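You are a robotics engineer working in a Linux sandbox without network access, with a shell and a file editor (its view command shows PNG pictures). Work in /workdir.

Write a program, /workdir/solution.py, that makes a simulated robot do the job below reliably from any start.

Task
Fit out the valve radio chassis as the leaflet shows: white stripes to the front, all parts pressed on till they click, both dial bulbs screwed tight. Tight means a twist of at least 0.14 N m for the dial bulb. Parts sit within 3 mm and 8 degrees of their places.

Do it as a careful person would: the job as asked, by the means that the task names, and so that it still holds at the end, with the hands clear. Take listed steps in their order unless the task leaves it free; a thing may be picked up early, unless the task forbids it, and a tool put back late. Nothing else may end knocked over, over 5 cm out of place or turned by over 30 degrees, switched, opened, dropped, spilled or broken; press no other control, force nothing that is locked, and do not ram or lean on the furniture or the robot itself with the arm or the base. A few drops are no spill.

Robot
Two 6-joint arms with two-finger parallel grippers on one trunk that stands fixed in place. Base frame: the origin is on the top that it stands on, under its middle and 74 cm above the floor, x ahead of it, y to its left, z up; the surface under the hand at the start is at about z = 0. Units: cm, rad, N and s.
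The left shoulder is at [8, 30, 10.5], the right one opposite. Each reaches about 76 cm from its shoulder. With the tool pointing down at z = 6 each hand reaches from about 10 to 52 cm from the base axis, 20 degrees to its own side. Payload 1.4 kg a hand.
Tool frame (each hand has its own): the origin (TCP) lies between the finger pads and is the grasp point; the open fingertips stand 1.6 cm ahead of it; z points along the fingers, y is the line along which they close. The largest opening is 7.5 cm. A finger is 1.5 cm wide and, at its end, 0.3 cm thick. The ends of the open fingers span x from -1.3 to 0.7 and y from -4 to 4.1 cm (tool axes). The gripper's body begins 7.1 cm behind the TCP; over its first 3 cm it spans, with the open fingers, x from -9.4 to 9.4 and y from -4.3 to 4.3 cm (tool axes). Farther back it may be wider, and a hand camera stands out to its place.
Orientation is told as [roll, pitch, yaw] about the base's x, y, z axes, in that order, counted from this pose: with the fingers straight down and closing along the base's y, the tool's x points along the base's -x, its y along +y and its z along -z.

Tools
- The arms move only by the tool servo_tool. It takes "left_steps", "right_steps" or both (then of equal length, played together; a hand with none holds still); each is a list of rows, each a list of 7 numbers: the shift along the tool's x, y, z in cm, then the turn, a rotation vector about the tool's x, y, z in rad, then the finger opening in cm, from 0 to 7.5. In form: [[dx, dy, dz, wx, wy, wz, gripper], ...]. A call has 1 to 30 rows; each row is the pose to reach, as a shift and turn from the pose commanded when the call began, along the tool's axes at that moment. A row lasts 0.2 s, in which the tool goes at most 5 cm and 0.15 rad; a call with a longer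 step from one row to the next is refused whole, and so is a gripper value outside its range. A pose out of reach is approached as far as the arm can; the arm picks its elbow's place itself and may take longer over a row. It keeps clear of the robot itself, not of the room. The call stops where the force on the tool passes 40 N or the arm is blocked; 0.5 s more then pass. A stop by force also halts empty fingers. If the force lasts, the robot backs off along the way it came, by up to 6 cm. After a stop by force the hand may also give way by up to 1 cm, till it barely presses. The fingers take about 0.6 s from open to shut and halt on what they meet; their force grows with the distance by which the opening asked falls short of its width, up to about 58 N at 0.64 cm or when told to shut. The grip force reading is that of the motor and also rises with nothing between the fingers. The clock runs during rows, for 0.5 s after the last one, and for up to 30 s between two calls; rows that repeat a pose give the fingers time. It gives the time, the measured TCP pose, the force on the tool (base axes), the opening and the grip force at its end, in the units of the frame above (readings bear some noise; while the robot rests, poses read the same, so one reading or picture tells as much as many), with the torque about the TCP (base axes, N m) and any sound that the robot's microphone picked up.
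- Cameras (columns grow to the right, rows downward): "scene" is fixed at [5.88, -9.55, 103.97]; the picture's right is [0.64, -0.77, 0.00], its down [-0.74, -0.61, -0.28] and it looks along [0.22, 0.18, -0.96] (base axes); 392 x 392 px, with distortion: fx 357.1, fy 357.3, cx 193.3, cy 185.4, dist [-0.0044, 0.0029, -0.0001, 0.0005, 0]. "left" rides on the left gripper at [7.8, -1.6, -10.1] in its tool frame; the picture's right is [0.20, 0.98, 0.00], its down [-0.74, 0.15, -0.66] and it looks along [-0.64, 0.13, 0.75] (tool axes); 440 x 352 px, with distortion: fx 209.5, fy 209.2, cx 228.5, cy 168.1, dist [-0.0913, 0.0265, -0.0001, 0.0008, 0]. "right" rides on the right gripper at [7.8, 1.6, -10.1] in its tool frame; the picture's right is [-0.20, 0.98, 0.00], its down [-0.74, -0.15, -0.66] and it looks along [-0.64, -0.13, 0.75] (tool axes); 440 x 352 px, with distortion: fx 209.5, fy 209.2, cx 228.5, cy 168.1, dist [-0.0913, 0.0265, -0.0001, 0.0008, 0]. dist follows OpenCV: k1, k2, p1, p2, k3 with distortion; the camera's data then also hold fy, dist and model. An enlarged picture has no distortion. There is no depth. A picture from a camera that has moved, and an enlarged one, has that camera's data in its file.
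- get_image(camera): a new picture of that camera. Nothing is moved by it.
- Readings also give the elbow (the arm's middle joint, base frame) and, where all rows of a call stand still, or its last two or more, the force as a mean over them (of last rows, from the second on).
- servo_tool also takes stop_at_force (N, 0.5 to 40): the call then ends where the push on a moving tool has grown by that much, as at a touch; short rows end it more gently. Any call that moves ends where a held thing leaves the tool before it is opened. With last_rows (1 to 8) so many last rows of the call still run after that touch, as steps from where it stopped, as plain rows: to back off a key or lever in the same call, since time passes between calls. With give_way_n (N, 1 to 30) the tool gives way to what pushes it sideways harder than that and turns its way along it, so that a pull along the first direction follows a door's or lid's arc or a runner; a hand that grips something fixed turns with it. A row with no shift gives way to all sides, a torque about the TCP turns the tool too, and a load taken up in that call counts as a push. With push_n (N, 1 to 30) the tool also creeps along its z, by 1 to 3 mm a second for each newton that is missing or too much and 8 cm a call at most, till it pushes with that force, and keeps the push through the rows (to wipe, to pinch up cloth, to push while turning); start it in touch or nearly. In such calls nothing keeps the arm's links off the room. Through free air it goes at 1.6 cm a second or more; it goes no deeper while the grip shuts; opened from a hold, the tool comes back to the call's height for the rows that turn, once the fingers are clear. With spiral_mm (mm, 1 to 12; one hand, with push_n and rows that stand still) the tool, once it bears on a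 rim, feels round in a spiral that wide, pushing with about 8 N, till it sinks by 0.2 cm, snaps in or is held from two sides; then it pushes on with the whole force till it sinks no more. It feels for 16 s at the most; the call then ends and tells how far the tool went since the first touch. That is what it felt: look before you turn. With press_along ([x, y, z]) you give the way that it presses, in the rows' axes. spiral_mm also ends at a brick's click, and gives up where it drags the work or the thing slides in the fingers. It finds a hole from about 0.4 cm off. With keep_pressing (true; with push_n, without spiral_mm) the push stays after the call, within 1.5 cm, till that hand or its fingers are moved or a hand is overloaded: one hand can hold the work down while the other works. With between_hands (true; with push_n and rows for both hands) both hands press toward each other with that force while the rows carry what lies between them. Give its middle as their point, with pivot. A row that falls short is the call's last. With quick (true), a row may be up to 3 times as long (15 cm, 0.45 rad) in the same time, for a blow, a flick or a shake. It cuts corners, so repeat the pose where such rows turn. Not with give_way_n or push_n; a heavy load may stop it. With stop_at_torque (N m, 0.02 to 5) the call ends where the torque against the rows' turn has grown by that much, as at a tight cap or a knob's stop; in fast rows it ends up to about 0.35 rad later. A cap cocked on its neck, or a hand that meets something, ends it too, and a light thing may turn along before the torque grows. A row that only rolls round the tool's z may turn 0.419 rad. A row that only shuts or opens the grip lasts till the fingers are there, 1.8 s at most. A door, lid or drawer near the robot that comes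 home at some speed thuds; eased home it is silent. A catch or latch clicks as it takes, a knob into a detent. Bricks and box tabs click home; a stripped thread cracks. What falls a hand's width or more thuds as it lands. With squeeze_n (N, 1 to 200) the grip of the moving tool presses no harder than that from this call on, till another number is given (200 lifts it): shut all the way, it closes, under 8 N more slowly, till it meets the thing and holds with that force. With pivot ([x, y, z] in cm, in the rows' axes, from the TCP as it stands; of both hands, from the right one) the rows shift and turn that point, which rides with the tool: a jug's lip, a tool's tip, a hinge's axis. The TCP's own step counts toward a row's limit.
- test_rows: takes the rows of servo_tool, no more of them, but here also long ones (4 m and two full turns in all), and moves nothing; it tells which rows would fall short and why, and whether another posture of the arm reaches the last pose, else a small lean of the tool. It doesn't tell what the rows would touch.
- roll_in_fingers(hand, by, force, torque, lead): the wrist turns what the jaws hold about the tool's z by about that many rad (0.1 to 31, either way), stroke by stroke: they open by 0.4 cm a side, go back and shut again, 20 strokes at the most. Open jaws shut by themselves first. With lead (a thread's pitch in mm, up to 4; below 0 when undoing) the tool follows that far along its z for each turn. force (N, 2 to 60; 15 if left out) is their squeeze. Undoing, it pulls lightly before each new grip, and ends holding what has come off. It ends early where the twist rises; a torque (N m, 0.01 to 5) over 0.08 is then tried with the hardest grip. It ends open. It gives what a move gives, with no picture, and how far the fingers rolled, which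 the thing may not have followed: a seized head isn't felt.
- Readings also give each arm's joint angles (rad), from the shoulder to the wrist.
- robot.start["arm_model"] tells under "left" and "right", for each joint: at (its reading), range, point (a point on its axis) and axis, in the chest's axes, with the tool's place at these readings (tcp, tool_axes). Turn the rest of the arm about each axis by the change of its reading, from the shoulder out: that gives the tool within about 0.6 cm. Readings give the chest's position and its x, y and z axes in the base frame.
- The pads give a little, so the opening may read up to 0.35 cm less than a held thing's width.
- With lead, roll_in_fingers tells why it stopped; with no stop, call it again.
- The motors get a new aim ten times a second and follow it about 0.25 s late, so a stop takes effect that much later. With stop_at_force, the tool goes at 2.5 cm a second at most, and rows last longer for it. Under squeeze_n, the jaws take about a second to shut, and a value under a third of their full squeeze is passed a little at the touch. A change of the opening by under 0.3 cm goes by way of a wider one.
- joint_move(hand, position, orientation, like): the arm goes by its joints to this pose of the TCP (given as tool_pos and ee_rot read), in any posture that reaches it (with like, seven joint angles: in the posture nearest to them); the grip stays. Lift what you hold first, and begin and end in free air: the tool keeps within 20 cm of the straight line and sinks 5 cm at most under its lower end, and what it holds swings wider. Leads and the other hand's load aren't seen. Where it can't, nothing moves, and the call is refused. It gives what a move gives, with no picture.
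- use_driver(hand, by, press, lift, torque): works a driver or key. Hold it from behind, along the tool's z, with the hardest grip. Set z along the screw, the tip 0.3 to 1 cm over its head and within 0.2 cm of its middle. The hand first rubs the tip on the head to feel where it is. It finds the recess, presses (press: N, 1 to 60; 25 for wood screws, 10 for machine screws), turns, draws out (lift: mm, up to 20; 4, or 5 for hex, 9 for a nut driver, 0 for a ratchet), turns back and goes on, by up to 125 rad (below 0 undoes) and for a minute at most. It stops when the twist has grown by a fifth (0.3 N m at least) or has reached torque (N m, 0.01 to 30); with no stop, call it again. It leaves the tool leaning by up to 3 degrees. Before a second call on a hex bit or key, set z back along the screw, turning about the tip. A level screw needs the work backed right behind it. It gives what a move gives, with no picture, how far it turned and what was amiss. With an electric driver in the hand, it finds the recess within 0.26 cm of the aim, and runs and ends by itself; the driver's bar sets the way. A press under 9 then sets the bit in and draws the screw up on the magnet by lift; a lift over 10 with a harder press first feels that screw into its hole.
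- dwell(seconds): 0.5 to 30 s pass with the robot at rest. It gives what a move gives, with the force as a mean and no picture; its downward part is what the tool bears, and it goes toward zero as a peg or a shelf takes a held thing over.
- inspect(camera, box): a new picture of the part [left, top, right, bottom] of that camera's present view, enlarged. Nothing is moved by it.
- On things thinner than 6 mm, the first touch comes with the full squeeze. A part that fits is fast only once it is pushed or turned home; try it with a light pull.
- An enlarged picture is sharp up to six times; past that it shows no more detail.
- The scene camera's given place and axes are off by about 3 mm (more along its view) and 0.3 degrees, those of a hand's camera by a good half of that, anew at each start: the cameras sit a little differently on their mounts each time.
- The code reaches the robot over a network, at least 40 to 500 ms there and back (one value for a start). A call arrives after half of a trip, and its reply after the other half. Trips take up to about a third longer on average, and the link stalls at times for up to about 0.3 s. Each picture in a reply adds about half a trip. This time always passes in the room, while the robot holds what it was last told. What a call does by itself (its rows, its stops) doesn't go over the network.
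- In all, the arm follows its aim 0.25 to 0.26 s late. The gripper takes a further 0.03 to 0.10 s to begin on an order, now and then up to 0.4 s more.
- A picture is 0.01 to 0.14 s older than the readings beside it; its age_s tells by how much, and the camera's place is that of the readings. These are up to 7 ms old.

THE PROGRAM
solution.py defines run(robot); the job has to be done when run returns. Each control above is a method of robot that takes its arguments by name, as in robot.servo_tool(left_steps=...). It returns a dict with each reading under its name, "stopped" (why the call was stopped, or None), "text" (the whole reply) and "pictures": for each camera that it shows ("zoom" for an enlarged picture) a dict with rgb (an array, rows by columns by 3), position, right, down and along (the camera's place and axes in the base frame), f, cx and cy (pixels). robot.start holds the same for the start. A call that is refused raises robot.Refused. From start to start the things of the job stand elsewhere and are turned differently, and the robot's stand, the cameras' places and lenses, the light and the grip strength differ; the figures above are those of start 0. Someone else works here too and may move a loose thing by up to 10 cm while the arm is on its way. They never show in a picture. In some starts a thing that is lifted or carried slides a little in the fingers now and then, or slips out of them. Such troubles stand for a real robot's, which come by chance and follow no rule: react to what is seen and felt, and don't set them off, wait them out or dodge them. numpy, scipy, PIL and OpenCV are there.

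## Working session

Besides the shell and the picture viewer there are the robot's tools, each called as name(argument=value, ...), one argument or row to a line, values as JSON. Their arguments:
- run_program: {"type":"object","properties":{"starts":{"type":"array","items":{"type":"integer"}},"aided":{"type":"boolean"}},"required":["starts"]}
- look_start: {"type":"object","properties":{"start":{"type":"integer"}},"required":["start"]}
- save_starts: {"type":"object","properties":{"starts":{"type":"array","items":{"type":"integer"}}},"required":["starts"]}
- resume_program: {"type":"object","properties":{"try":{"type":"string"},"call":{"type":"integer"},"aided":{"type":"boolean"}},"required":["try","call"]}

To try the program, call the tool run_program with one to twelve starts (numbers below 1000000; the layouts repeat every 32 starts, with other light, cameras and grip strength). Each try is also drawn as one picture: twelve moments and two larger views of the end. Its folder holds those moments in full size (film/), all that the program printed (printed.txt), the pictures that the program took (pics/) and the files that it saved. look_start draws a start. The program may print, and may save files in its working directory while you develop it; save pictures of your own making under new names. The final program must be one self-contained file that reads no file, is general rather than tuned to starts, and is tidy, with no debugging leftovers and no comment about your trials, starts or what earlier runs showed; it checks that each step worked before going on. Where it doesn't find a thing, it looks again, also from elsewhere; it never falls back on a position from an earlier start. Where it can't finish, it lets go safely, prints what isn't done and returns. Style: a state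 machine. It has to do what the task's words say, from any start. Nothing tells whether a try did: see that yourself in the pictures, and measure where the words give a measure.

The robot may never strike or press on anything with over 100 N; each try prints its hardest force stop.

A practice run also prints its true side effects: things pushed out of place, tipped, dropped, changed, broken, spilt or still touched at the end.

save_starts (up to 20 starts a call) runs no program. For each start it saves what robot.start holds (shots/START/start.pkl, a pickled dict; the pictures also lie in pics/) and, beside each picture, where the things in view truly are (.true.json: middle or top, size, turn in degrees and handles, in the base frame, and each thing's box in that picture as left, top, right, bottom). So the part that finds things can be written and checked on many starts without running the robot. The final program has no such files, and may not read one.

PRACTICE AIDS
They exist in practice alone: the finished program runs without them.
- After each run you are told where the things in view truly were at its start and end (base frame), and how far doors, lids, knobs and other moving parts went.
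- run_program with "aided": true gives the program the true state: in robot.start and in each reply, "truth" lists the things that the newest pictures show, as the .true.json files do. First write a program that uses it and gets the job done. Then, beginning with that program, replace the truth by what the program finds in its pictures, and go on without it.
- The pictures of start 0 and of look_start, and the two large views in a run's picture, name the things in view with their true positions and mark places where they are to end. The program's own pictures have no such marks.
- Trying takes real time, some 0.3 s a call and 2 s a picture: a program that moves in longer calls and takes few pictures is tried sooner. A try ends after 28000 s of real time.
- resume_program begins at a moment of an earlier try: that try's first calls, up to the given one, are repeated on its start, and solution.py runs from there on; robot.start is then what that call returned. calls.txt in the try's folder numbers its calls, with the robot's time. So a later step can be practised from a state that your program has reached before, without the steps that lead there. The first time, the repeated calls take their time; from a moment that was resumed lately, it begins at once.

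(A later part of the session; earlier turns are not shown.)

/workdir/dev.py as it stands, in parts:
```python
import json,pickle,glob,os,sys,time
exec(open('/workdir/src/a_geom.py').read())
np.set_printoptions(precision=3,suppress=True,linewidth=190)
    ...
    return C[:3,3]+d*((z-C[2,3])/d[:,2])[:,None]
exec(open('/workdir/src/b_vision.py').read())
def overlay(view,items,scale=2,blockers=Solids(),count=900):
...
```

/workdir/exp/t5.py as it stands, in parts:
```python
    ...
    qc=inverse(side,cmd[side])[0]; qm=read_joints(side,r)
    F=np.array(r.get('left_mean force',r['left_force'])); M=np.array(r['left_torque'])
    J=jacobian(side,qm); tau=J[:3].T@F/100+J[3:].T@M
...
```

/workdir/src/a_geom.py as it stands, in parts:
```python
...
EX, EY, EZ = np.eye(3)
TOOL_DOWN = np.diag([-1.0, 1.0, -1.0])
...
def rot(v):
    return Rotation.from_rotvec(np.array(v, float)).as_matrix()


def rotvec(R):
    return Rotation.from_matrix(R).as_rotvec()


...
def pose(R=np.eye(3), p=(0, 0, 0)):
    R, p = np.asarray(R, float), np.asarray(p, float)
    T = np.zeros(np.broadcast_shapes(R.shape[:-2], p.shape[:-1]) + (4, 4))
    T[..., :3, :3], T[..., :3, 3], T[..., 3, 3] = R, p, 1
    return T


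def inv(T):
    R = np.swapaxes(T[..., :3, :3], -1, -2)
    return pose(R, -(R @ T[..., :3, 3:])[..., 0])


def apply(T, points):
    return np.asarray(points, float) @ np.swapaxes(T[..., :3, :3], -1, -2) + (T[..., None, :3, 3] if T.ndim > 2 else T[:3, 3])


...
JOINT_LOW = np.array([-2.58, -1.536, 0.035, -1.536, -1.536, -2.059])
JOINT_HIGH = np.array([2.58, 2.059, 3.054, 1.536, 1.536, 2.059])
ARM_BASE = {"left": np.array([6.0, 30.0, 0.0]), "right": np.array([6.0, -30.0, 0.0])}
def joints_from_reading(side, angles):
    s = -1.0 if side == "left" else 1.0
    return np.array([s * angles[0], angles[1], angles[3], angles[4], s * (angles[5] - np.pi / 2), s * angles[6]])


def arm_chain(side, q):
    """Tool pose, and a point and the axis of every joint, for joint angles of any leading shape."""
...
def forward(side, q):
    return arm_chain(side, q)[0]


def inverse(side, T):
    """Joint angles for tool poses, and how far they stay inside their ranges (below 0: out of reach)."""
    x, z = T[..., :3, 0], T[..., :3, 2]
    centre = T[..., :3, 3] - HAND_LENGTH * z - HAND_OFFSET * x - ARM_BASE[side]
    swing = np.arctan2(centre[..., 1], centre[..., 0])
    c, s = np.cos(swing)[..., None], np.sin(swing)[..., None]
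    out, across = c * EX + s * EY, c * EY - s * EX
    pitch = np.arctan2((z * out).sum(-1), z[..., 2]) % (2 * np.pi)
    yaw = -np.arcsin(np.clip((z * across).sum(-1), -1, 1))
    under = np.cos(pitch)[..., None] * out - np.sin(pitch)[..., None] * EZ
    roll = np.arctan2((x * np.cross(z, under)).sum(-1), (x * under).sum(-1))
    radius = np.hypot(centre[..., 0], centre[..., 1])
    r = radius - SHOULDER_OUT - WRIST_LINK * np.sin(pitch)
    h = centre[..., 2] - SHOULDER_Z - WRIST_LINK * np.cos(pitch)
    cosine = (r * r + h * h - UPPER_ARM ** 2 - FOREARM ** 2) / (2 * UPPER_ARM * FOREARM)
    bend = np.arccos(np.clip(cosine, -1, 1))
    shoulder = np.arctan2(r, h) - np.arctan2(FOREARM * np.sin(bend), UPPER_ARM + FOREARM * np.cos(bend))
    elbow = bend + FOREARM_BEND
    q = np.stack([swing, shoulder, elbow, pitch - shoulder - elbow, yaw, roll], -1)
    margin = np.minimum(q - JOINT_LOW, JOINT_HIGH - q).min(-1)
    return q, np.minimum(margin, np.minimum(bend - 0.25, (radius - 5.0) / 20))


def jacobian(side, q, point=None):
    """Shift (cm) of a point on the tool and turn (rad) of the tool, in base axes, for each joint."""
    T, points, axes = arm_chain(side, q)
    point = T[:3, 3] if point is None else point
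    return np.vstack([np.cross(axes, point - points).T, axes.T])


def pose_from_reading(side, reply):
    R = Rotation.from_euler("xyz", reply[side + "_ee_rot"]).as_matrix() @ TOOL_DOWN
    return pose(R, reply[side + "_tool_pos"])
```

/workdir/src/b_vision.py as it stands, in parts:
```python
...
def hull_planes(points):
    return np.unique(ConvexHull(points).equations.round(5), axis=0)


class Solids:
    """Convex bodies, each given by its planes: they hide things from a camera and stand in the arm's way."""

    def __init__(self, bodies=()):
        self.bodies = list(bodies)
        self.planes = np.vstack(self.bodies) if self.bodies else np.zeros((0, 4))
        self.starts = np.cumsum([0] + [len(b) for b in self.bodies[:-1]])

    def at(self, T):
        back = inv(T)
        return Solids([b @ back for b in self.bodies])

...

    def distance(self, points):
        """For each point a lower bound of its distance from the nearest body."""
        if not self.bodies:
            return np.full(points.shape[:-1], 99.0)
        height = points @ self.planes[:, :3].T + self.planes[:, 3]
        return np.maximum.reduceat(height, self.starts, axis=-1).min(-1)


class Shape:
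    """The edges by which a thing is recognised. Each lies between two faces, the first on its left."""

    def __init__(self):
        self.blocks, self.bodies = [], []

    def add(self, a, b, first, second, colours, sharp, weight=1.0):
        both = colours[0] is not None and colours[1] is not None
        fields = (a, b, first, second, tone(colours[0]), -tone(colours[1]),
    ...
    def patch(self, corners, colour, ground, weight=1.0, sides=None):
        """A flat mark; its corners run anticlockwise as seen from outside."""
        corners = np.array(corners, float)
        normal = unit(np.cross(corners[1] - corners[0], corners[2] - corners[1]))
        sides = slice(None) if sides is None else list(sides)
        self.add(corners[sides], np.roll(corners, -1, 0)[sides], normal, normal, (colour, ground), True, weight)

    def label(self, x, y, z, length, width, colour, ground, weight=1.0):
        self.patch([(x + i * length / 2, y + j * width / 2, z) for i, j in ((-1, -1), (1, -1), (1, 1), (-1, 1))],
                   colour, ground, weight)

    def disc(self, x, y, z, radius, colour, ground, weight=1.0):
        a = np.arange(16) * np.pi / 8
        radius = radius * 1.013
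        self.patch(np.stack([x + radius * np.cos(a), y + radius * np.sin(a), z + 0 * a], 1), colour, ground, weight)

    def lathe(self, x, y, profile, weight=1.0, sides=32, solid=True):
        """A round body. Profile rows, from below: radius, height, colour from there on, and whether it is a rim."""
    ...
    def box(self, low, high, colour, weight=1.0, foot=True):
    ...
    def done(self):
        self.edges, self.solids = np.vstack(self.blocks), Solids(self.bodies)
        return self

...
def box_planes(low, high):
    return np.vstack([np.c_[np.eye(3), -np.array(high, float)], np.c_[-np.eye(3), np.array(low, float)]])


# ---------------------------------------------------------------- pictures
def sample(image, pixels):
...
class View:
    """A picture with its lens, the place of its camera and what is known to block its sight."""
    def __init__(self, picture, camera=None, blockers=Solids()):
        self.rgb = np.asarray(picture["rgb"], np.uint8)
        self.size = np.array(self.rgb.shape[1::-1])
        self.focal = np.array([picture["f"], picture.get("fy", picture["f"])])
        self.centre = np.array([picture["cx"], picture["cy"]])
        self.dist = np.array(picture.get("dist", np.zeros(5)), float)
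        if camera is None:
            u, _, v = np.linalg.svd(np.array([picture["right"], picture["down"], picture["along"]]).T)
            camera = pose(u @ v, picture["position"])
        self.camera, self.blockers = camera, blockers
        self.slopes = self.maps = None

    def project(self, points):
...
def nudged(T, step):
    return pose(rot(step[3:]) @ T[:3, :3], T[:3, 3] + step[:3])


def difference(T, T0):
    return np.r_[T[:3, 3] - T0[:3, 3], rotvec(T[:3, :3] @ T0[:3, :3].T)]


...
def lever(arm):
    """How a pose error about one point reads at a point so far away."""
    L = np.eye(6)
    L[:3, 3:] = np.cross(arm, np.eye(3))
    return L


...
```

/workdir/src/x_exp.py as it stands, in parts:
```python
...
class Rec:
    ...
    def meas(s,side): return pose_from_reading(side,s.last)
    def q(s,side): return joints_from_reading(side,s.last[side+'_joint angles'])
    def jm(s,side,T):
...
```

View /workdir/tmp/m.png

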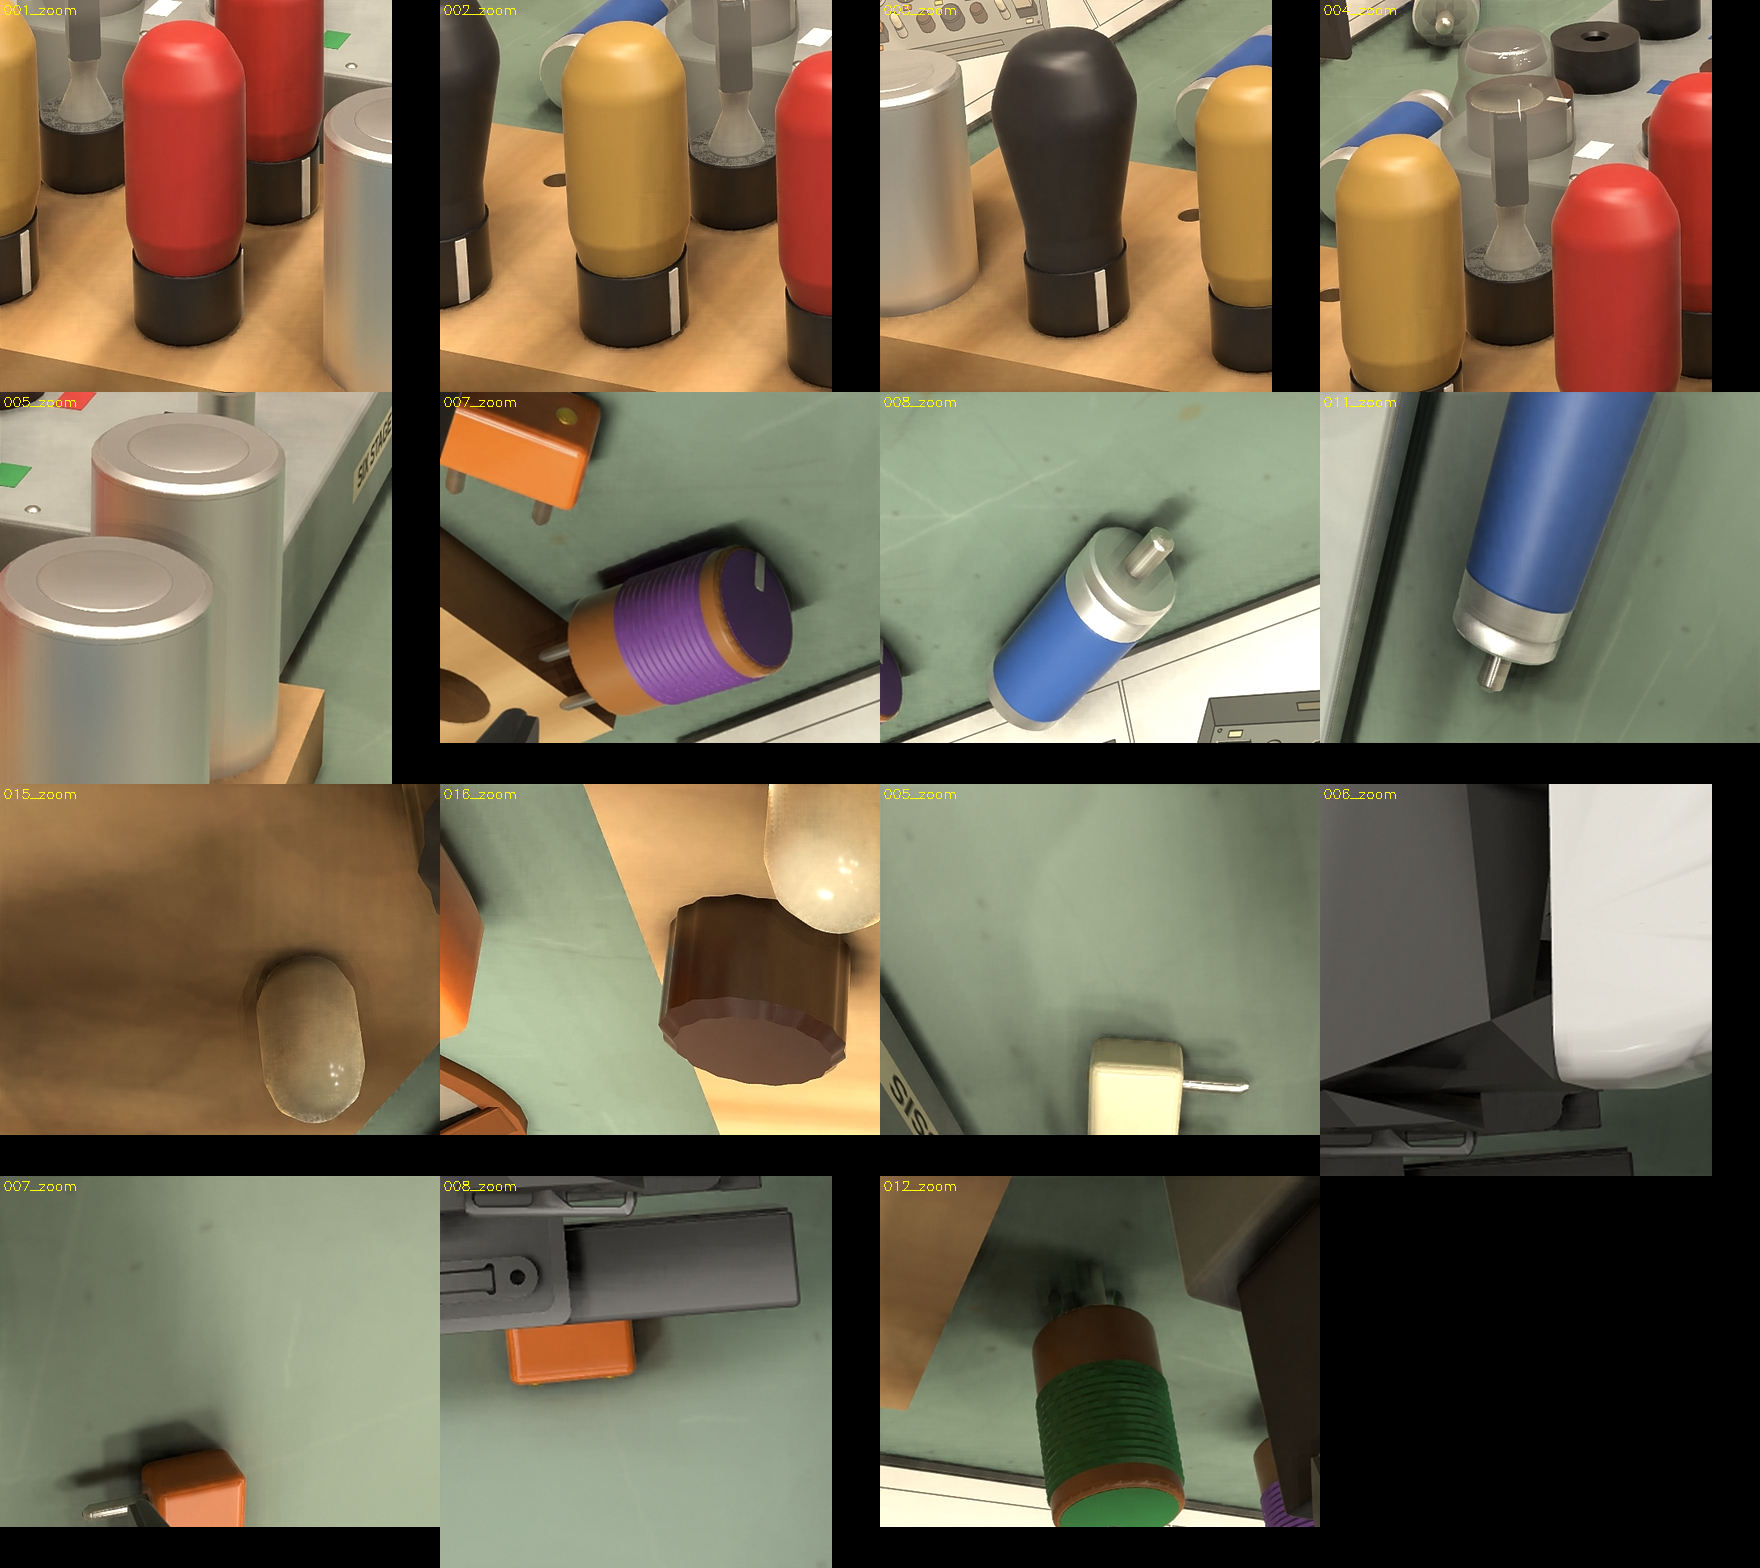

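```bash
cd /workdir && python3 - <<'EOF'
import re
p='src/a_geom.py'; s=open(p).read()
s=s.replace('''    """Joint angles for tool poses, and how far they stay inside their ranges (below 0: out of reach)."""''','''    """Joint angles for tool poses, and how far the arm is from stretched or folded (below 0: out of reach)."""''')
s=s.replace('''    margin = np.minimum(q - JOINT_LOW, JOINT_HIGH - q).min(-1)
    return q, np.minimum(margin, np.minimum(bend - 0.25, (radius - 5.0) / 20))''','''    return q, np.minimum(bend - 0.25, (radius - 5.0) / 20)''')
open(p,'w').write(s)
p='src/b_vision.py'; s=open(p).read()
s=s.replace('''self.centre = np.array([picture["cx"], picture["cy"]])''','''self.centre = np.array([picture["cx"], picture["cy"]]) - 0.5''')
s=s.replace('''"""Convex bodies, each given by its planes: they hide things from a camera and stand in the arm's way."""''','''"""Convex bodies, each given by its planes, that hide things from a camera."""''')
a=s.index("    def distance(self, points):"); b=s.index("class Shape:")
s=s[:a].rstrip()+"\n\n\n"+s[b:]
open(p,'w').write(s)
EOF
cat > src/c_models.py <<'EOF'


# ---------------------------------------------------------------- the kit
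PLATE, BAKELITE, CHARCOAL, WHITE, BLACK = (135, 138, 130), (70, 45, 36), (48, 46, 42), (230, 225, 215), (14, 12, 10)
FORMER, METAL, BRASS, VALVE_BASE = (135, 85, 45), (170, 170, 165), (190, 150, 50), (28, 26, 26)
PINS = ((0.98, 0), (0, 0.8), (0, -0.8), (-0.65, 0))
DECK, SOCKET_TOP, FRONT_TOP = 4.0, 5.7, 5.6
BACK_ROW, MIDDLE_ROW, FRONT_ROW = 7.2, 0.4, -7.3


def block_at(low, high):
    """A box as the arm's planning knows it: pose, half sizes and whether it is round."""
    low, high = np.array(low, float), np.array(high, float)
    return pose(p=(low + high) / 2), (high - low) / 2, False


def post_at(x, y, radius, bottom, top):
    return pose(p=(x, y, (bottom + top) / 2)), np.array([radius, radius, (top - bottom) / 2]), True


def placed(bulk, T):
    return [(T @ P, half, is_round) for P, half, is_round in bulk]


def chassis_model():
    s, bulk = Shape(), [block_at((-10.5, -16.5, 0), (10.5, 16.5, DECK)), block_at((4.9, -15.7, 0), (10.2, -10.0, 8.8))]
    s.box((-10.37, -16.4, 0), (10.37, 16.4, DECK), None, 0.25, foot=False)
    s.box((5.06, -15.46, DECK), (10.06, -10.21, 8.5), CHARCOAL, 0.5, foot=False)
    labels = [(4.35, 13.5, (200, 200, 195)), (4.35, 7.2, (62, 85, 135)), (4.35, 1.0, (62, 85, 135)), (4.35, -5.6, (70, 70, 66)),
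              (-2.45, 14.0, (70, 130, 80)), (-2.45, 8.4, (180, 70, 62)), (-2.45, 2.8, (200, 160, 55)),
              (-2.45, -2.8, (180, 70, 62)), (-2.45, -8.4, (115, 75, 135)), (-2.45, -14.0, (175, 135, 70)),
              (-9.25, 14.0, (205, 115, 70)), (-9.25, -14.0, (220, 205, 160))]
    for x, y, colour in labels:
        s.label(x, y, DECK, 0.9, 1.4, colour, PLATE, 1.5)
    sockets = [(BACK_ROW, 13.5, False), (BACK_ROW, -5.6, False)] + [(MIDDLE_ROW, 14 - 5.6 * k, k % 2 == 0) for k in range(6)]
    for x, y, ringed in sockets:
        r, z = 1.74 if ringed else 1.89, SOCKET_TOP
        if ringed:
            s.lathe(x, y, [(1.95, DECK, None, None), (1.95, 4.85, None, None)], 0.5)
        s.lathe(x, y, [(r, 4.85 if ringed else DECK, BAKELITE, False), (r, z, BAKELITE, False)])
        for dx, dy in PINS:
            s.disc(x + dx, y + dy, z, 0.29, BLACK, BAKELITE, 0.5)
        s.patch([(x - r, y - 0.17, z), (x - 1.09, y - 0.17, z), (x - 1.09, y + 0.17, z), (x - r, y + 0.17, z)],
                WHITE, BAKELITE, sides=(0, 1, 2))
        bulk.append(post_at(x, y, 1.9, DECK, z))
    for y in (7.2, 1.0):
        s.lathe(BACK_ROW, y, [(1.69, DECK, CHARCOAL, False), (1.69, SOCKET_TOP, CHARCOAL, False)])
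        s.disc(BACK_ROW, y, SOCKET_TOP, 0.55, BLACK, CHARCOAL, 0.5)
        bulk.append(post_at(BACK_ROW, y, 1.7, DECK, SOCKET_TOP))
    for side in (1, -1):
        low, high = (FRONT_ROW - 0.93, 14 * side - 1.72, DECK), (FRONT_ROW + 0.93, 14 * side + 1.72, FRONT_TOP)
        s.box(low, high, CHARCOAL)
        for dy in (0.96, -0.96):
            s.disc(FRONT_ROW, 14 * side + dy, FRONT_TOP, 0.34, BLACK, CHARCOAL, 0.5)
        s.lathe(FRONT_ROW, 9.6 * side, [(0.81, DECK, None, None), (0.81, FRONT_TOP, None, True)])
        s.disc(FRONT_ROW, 9.6 * side, FRONT_TOP, 0.54, None, None)
        bulk += [block_at(low, high), post_at(FRONT_ROW, 9.6 * side, 0.8, DECK, FRONT_TOP)]
    for y in (4.9, 0, -4.9):
        s.lathe(FRONT_ROW, y, [(0.28, 4.5, BRASS, None), (0.28, 5.4, BRASS, False)], sides=16)
        bulk += [post_at(FRONT_ROW, y, 0.3, DECK, 5.5), post_at(FRONT_ROW, y, 0.7, DECK, 4.4)]
    return s.done(), bulk


def add_pins(s, places, radius, length):
    for x, y in places:
        s.lathe(x, y, [(radius - 0.08, -length, None, False), (radius, 0.15 - length, None, None), (radius, 0, None, None)], sides=16)


def valve_shape(colour, glass):
    s = Shape()
    s.lathe(0, 0, [(1.525, 0, VALVE_BASE, False), (1.525, 2.15, VALVE_BASE, True)])
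    s.lathe(0, 0, [(r, z, colour, False if k else None) for k, (r, z) in enumerate(glass)])
    s.patch([(-1.55, 0.18, 0.07), (-1.55, -0.18, 0.07), (-1.55, -0.18, 2.05), (-1.55, 0.18, 2.05)], WHITE, VALVE_BASE, 2.0)
    add_pins(s, PINS, 0.16, 1.5)
    return s.done()


def coil_shape(colour):
    s = Shape()
    s.lathe(0, 0, [(1.48, 0, FORMER, True), (1.48, 1.45, colour, None), (1.55, 1.5, colour, True), (1.55, 3.95, colour, True),
                   (1.48, 4.0, FORMER, None), (1.48, 4.5, FORMER, False), (1.38, 4.58, FORMER, False)])
    s.disc(0, 0, 4.6, 1.33, colour, FORMER)
    s.patch([(-1.42, -0.165, 4.62), (-0.47, -0.165, 4.62), (-0.47, 0.165, 4.62), (-1.42, 0.165, 4.62)], WHITE, colour, 2.0, (0, 1, 2))
    add_pins(s, PINS, 0.16, 1.5)
    return s.done()


def capacitor_shape(colour):
    s = Shape()
    s.lathe(0, 0, [(1.39, 0, None, True), (1.39, 0.47, None, None), (1.5, 0.52, METAL, True), (1.5, 1.4, colour, True),
                   (1.5, 6.0, METAL, True), (1.5, 6.65, None, False), (1.35, 6.8, None, True)])
    add_pins(s, [(0, 0)], 0.4, 1.5)
    return s.done()


def can_shape():
    s = Shape()
    s.lathe(0, 0, [(2.2, 0, None, False), (2.2, 7.0, None, True), (2.02, 7.2, None, True)])
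    return s.done()


def knob_shape(colour, radius):
    s = Shape()
    s.lathe(0, 0, [(radius, 0, colour, False), (radius, 1.8, colour, False), (radius - 0.1, 1.9, colour, False)])
    return s.done()


def bulb_shape():
    s = Shape()
    s.lathe(0, 0, [(0.46, -0.9, None, False), (0.46, 0, None, None)], sides=16)
    s.lathe(0, 0, [(0.45, 0, None, False), (0.75, 0.45, None, False), (0.75, 1.6, None, False), (0.55, 2.08, None, False),
                   (0.2, 2.3, None, False)])
    return s.done()


def block_shape(colour):
    s = Shape()
    s.box((-0.8, -1.6, 0), (0.8, 1.6, 1.9), colour)
    add_pins(s, [(0, 0.96), (0, -0.96)], 0.2, 1.4)
    return s.done()


STRAIGHT_GLASS = ((1.44, 2.15), (1.70, 3.2), (1.70, 7.55), (1.14, 8.62), (0.37, 9.0))
BLACK_GLASS = ((1.41, 2.15), (1.45, 3.2), (2.1, 6.65), (2.06, 7.7), (1.43, 8.97), (0.43, 9.4))
CLEAR_GLASS = ((1.4, 2.15), (1.5, 3.25), (2.05, 6.0), (1.95, 6.8), (1.36, 8.26), (1.34, 9.15), (0.5, 9.9))
CHASSIS, CHASSIS_BULK = chassis_model()
EOF
cat > src/d_arm.py <<'EOF'


# ---------------------------------------------------------------- keeping clear of things
class Room:
    """Boxes and cylinders over the table, to be kept clear of."""

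    def __init__(self, bulk):
        self.poses = np.array([T for T, _, _ in bulk], np.float32)
        self.halves = np.array([half for _, half, _ in bulk], np.float32)
        self.round = np.array([is_round for _, _, is_round in bulk])
        self.extent = (np.abs(self.poses[:, :3, :3]) @ self.halves[:, :, None])[:, :, 0]

    def clearance(self, balls, most=3.0):
        """For balls (x, y, z, radius) of any leading shape: the room around each, up to so much."""
        flat = balls.reshape(-1, 4).astype(np.float32).T.copy()
        gaps = np.minimum(flat[2] - flat[3], most)
        reach = flat[3] + most
        low, high = flat[:3] - reach, flat[:3] + reach
        starts, ends = self.poses[:, :3, 3] - self.extent, self.poses[:, :3, 3] + self.extent
        for k in np.flatnonzero((starts < high.max(1, initial=-999)).all(1) & (ends > low.min(1, initial=999)).all(1)):
            near = np.flatnonzero(((starts[k, :, None] < high) & (ends[k, :, None] > low)).all(0))
            out = np.abs(self.poses[k, :3, :3].T @ (flat[:3, near] - self.poses[k, :3, 3:]))
            if self.round[k]:
                out = np.array([np.hypot(out[0], out[1]), out[2]]) - self.halves[k, 1:, None]
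            else:
                out -= self.halves[k, :, None]
            distance = np.linalg.norm(np.maximum(out, 0), axis=0) + np.minimum(out.max(0), 0)
            gaps[near] = np.minimum(gaps[near], distance - flat[3, near])
        return gaps.reshape(balls.shape[:-1])


def finger_balls():
    """One finger as balls; y counts outwards from its inner face."""
    balls = []
    for z, radius, count in ((1.42, 0.2, 3), (0.75, 0.32, 3), (-0.15, 0.48, 3), (-1.25, 0.68, 3), (-2.6, 0.95, 3)):
        for x in np.linspace(0.6 - 0.8 * radius, z - 2.15 + 1.2 * radius, count):
            balls.append((x, radius, z, radius))
    return np.array(balls + [(x, 1.3, -5.0, 1.6) for x in (-0.4, -3.0, -5.6, -8.3)])


FINGER_BALLS = finger_balls()
TIP_BALLS = 18
BODY_BALLS = np.array([(x, y, -7.5, 2.0) for x in (-0.9, -4.4, -7.9) for y in (-3.3, 0, 3.3)]
                      + [(-4.4, 0, -11.5, 3.6), (-7.8, 0, -10, 2.6), (-4.4, 0, -16.6, 4.5)])
CAMERA_BALLS = np.array([(8.4, 1.7, -10.7, 2.2), (5.2, 1.1, -11.2, 1.3), (2.2, 0.6, -11.4, 1.3)])
CAMERA_MOUNT = {"left": pose(rot((-0.599, -0.488, 1.303)), (7.758, -1.606, -9.998)),
                "right": pose(rot((-0.515, -0.633, 1.690)), (7.762, 1.607, -10.069))}
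NO_LOAD = np.zeros((0, 4))


def moved_balls(T, balls):
    centres = apply(T, balls[..., :3])
    return np.concatenate([centres, np.broadcast_to(balls[..., 3:], centres.shape[:-1] + (1,))], -1)


def gripper_solids(opening):
    """What the gripper hides from its own camera, with a little to spare."""
    corners = np.array([(0.75, -0.12, 1.75), (-0.7, -0.12, 1.75), (0.75, 0.5, 1.75), (-0.7, 0.5, 1.75),
                        (0.85, -0.05, -5.6), (0.85, 3.0, -5.6), (-7.9, -0.05, -5.6), (-7.9, 3.0, -5.6)])
    fingers = [hull_planes((corners + (0, opening / 2, 0)) * (1, side, 1)) for side in (1, -1)]
    return Solids(fingers + [box_planes((-9.6, -6.5, -16), (1.0, 6.5, -5.5))])


# ---------------------------------------------------------------- one arm
STIFFNESS = np.array([80.0, 80.0, 80.0, 10.0, 10.0, 10.0])
FRICTION = np.array([5.0, 10.0, 9.0, 8.0, 7.0, 8.0]) * 1e-3
# How far the hand may truly lie from its readings: joint zeros, sag of the joints, the stand, the camera's mount, the rest.
ERROR_SIZES = np.r_[0.015, 0.025, 0.03, 0.04, 0.035, 0.035, 0.001, 0.025, 0.025, 0.04, 0.02, 0.005,
                    0.8, 0.8, 0.4, 0.01, 0.01, 0.02, [0.12] * 3, [0.004] * 3, [0.045] * 3, [0.002] * 3]
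ZEROS, SAG, STAND, MOUNT, REST = (slice(k, k + 6) for k in range(0, 30, 6))


class Arm:
    """Moves one arm, and learns from its camera where its hand truly is."""

    def __init__(self, robot, side):
        self.robot, self.side = robot, side
        self.errors, self.doubt = np.zeros(30), np.diag(ERROR_SIZES ** 2)
        self.read(robot.start)
        self.aim, self.aim_known = self.joints.copy(), False
        self.opening, self.last_look = 7.5, self.joints
        self.lens = View(robot.start["pictures"][side])
        self.fixed_balls = np.vstack([BODY_BALLS, CAMERA_BALLS * (1, -1 if side == "left" else 1, 1, 1)])

    def read(self, reply):
        q = joints_from_reading(self.side, reply[self.side + "_joint angles"])
        weights = np.repeat([100.0, 1500.0], 3)
        gap = difference(pose_from_reading(self.side, reply), forward(self.side, q)) * weights
        rows = np.vstack([jacobian(self.side, q) * weights[:, None], 2000 * np.eye(6)])
        self.joints = q + np.linalg.lstsq(rows, np.r_[gap, np.zeros(6)], rcond=None)[0]
        self.width = reply[self.side + "_gripper_width"]
        self.force = np.array(reply.get(self.side + "_mean force", reply[self.side + "_force"]))
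        self.reply = reply
        return reply

    # where the hand is
    def weight_levers(self, q):
        T, points, axes = arm_chain(self.side, q)
        middle = T[..., None, :3, 3] - 12 * T[..., None, :3, 2] - 4 * T[..., None, :3, 0]
        return (np.cross(middle - points, -EZ) * axes).sum(-1) / 30

    def joint_errors(self, q):
        return self.errors[ZEROS] + self.errors[SAG] * self.weight_levers(q)

    def ends(self):
        base, stand, mount, rest = pose(p=ARM_BASE[self.side]), self.errors[STAND], self.errors[MOUNT], self.errors[REST]
        return nudged(base, stand) @ inv(base), nudged(np.eye(4), mount + rest)

    def hand(self, q=None):
        q = self.joints if q is None else q
        before, after = self.ends()
        return before @ forward(self.side, q + self.joint_errors(q)) @ after

    def solve(self, T):
        """The readings at which the hand truly has these poses, and how far they are inside its reach."""
        before, after = self.ends()
        true, margin = inverse(self.side, inv(before) @ T @ inv(after))
        q = true - self.joint_errors(true - self.joint_errors(true))
        return q, np.minimum(margin, np.minimum(q - JOINT_LOW, JOINT_HIGH - q).min(-1))

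    def sensitivity(self, point):
        """How the errors shift and turn the hand, told about a point in the room."""
        T, J = self.hand(), jacobian(self.side, self.joints, point)
        own = lever(point - T[:3, 3]) @ np.kron(np.eye(2), T[:3, :3])
        return np.hstack([J, J * self.weight_levers(self.joints), lever(point - ARM_BASE[self.side]), own, own])

    def uncertainty(self, point):
        G = self.sensitivity(point)
        return G @ self.doubt @ G.T

    def learn(self, fit, T):
        """Takes in that a thing known to stand at T was seen as the fit tells."""
        G = -self.sensitivity(T[:3, 3])
        before = G @ self.doubt @ G.T
        after = np.linalg.inv(np.linalg.inv(before) + fit.information)
        gain = self.doubt @ G.T @ np.linalg.inv(before)
        self.errors = self.errors + gain @ difference(fit.T, T)
        self.doubt = self.doubt - gain @ (before - after) @ gain.T

    def forget_locals(self):
        kept = np.ones(30)
        kept[REST] = 0.9 * np.exp(-np.abs(self.joints - self.last_look).sum() / 0.5)
        fresh = (1 - kept ** 2) * ERROR_SIZES ** 2
        fresh[STAND] += np.array([0.015, 0.015, 0, 0, 0, 0.0003]) ** 2
        self.errors, self.doubt = self.errors * kept, self.doubt * np.outer(kept, kept) + np.diag(fresh)
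        self.last_look = self.joints

    # pictures
    def look(self, points=None, size=None):
        """A picture, enlarged on some points with so much around them if they are given."""
        self.forget_locals()
        if points is None:
            picture = self.robot.get_image(camera=self.side)["pictures"][self.side]
        else:
            pixels, depth = self.aimed(self.lens).project(np.atleast_2d(points))
            rim = size * self.lens.focal[0] / np.maximum(depth, 3.0)[:, None]
            low, high, whole = (pixels - rim).min(0), (pixels + rim).max(0), self.lens.size
            span = whole * np.clip(((high - low) / whole).max(), 0.17, 0.99)
            corner = np.clip((low + high - span) / 2, 0, whole - span - 1)
            picture = self.robot.inspect(camera=self.side, box=[int(v) for v in (*corner, *(corner + span))])["pictures"]["zoom"]
        return self.aimed(View(picture))

    def aimed(self, view):
        T = self.hand()
        view.camera, view.blockers = T @ CAMERA_MOUNT[self.side], gripper_solids(self.width).at(T)
        return view

    # room taken up
    def balls(self, q, opening, load=NO_LOAD, T=None):
        """The hand, what it holds and the arm as balls; the fingertips come first."""
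        T = self.hand(q) if T is None else T
        finger = FINGER_BALLS + np.multiply.outer(np.divide(opening, 2), [0, 1, 0, 0])[..., None, :]
        fingers = np.stack([finger, finger * (1, -1, 1, 1)], -2).reshape(finger.shape[:-2] + (-1, 4))
        _, points, axes = arm_chain(self.side, q)
        links = [points[..., 4, :] - 4.0 * axes[..., 4, :], points[..., 3, :]]
        links += [points[..., 3, :] + s * (points[..., 2, :] - points[..., 3, :]) for s in (0.25, 0.5, 0.75, 1.0)]
        links = np.stack(links, -2)
        links = np.concatenate([links, np.full(links.shape[:-1] + (1,), 5.0)], -1)
        return np.concatenate([moved_balls(T, fingers), moved_balls(T, np.vstack([self.fixed_balls, load])), links], -2)

    def clearance(self, room, q, opening, load=NO_LOAD, T=None):
        balls = self.balls(q, opening, load, T)
        gaps = room.clearance(balls)
        points, hand = arm_chain(self.side, q)[1], balls[..., :-4, :]
        for a, b, radius in ((0, 1, 5.0), (1, 2, 4.0)):
            start, span = points[..., a:a + 1, :], points[..., b:b + 1, :] - points[..., a:a + 1, :]
            share = np.clip(((hand[..., :3] - start) * span).sum(-1) / (span * span).sum(-1), 0, 1)
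            distance = np.linalg.norm(hand[..., :3] - start - share[..., None] * span, axis=-1)
            gaps[..., :-4] = np.minimum(gaps[..., :-4], distance - hand[..., 3] - radius)
        return gaps

    def bulk(self):
        """This arm as something for the other one to keep clear of."""
        points = arm_chain(self.side, self.joints)[1]
        upper = [np.r_[points[1] + s * (points[2] - points[1]), 5.0] for s in (0, 0.25, 0.5, 0.75)]
        balls = np.vstack([self.balls(self.joints, self.opening)[2 * len(FINGER_BALLS) - 8:], upper, np.r_[self.hand()[:3, 3], 4.0]])
        return [post_at(x, y, r + 2, z - r - 2, z + r + 2) for x, y, z, r in balls] + [post_at(*points[0, :2], 7.0, 0, 12)]

    # moving
    def play(self, aims, opening=None, **options):
        """Sends joint aims as rows; tells why they were stopped, if they were."""
        self.opening = self.opening if opening is None else float(np.clip(opening, 0, 7.5))
        aims = np.clip(np.atleast_2d(aims), JOINT_LOW + 0.002, JOINT_HIGH - 0.002)
        for first in range(0, len(aims), 30):
            steps = inv(forward(self.side, self.aim)) @ forward(self.side, aims[first:first + 30])
            rows = np.c_[steps[:, :3, 3], rotvec(steps[:, :3, :3]), np.full(len(steps), self.opening)]
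            self.aim = aims[first:first + 30][-1]
            reply = self.read(self.robot.servo_tool(**{self.side + "_steps": rows.tolist()}, **options))
            if reply["stopped"]:
                self.aim, self.aim_known = self.joints.copy(), False
                return reply["stopped"]
        return None

    def follow(self, path, speed=1.0, opening=None, rest=0, **options):
        """Goes from the present aim through the joint aims of a path, starting and ending gently."""
        path = np.vstack([self.aim, np.clip(path, JOINT_LOW + 0.002, JOINT_HIGH - 0.002)])
        counts = np.ceil(np.abs(np.diff(path, axis=0)).max(1) / 0.03).astype(int)
        path = np.vstack([a + (b - a) * np.arange(n)[:, None] / max(n, 1) for a, b, n in zip(path, path[1:], counts)] + [path[-1]] * 2)
        T = forward(self.side, path)
        shifts = np.linalg.norm(np.diff(T[:, :3, 3], axis=0), axis=1)
        turns = np.linalg.norm(rotvec(T[1:, :3, :3] @ np.swapaxes(T[:-1, :3, :3], 1, 2)), axis=1)
        lengths = np.max([shifts / 4.7, turns / 0.14, np.abs(np.diff(path, axis=0)).max(1) / 0.2], axis=0) / speed
        marks = np.r_[0, np.cumsum(lengths + 1e-9)]
        count = int(np.ceil(marks[-1] + min(marks[-1], 2.0)))
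        pace = np.minimum(np.minimum(np.arange(1, count + 1), np.arange(count, 0, -1)) / 3, 1.0)
        pace = pace if marks[-1] <= pace.sum() else np.ones(count)
        times = np.cumsum(pace) / pace.sum() * marks[-1]
        aims = np.array([np.interp(times, marks, column) for column in path.T]).T
        return self.play(np.vstack([aims] + [aims[-1]] * rest), opening, **options)

    def renew_aim(self):
        """In free air: makes the robot's aim and the one reckoned with here the same again."""
        q = np.clip(self.joints, JOINT_LOW + 0.03, JOINT_HIGH - 0.03)
        T = forward(self.side, q)
        angles = Rotation.from_matrix(T[:3, :3] @ TOOL_DOWN).as_euler("xyz")
        try:
            self.read(self.robot.joint_move(hand=self.side, position=T[:3, 3].tolist(), orientation=angles.tolist()))
        except self.robot.Refused:
            return
        self.aim, self.aim_known = q, True

    def miss(self, q, point):
        """How far a point that rides with the hand, and the hand's turn, are from where they would be at q."""
        gap = jacobian(self.side, self.joints, point) @ (q - self.joints)
        return np.linalg.norm(gap[:3]), np.linalg.norm(gap[3:])

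    def settle(self, T, point=None, within=0.1, tries=4):
        """Works off what friction leaves between the hand and a pose close by."""
        q = self.solve(T)[0]
        point = T[:3, 3] if point is None else point
        for _ in range(tries):
            shift, turn = self.miss(q, point)
            if shift < within and turn < 0.2 * within:
                return True
            lead = np.clip(self.aim - self.joints - 0.3 * (q - self.joints), -3 * FRICTION, 3 * FRICTION)
            if self.follow([q + np.where(np.abs(q - self.joints) > 2 * FRICTION, 0.8 * FRICTION * np.sign(q - self.joints), lead)], 0.6):
                return False
        return self.miss(q, point)[0] < 2 * within

    def push_aim(self, q, point, force):
        """The aim at which the soft joints, held at q, push with this force at this point."""
        return q + jacobian(self.side, q, point)[:3].T @ force / 100 / STIFFNESS
EOF
```

```text
(no output)
```

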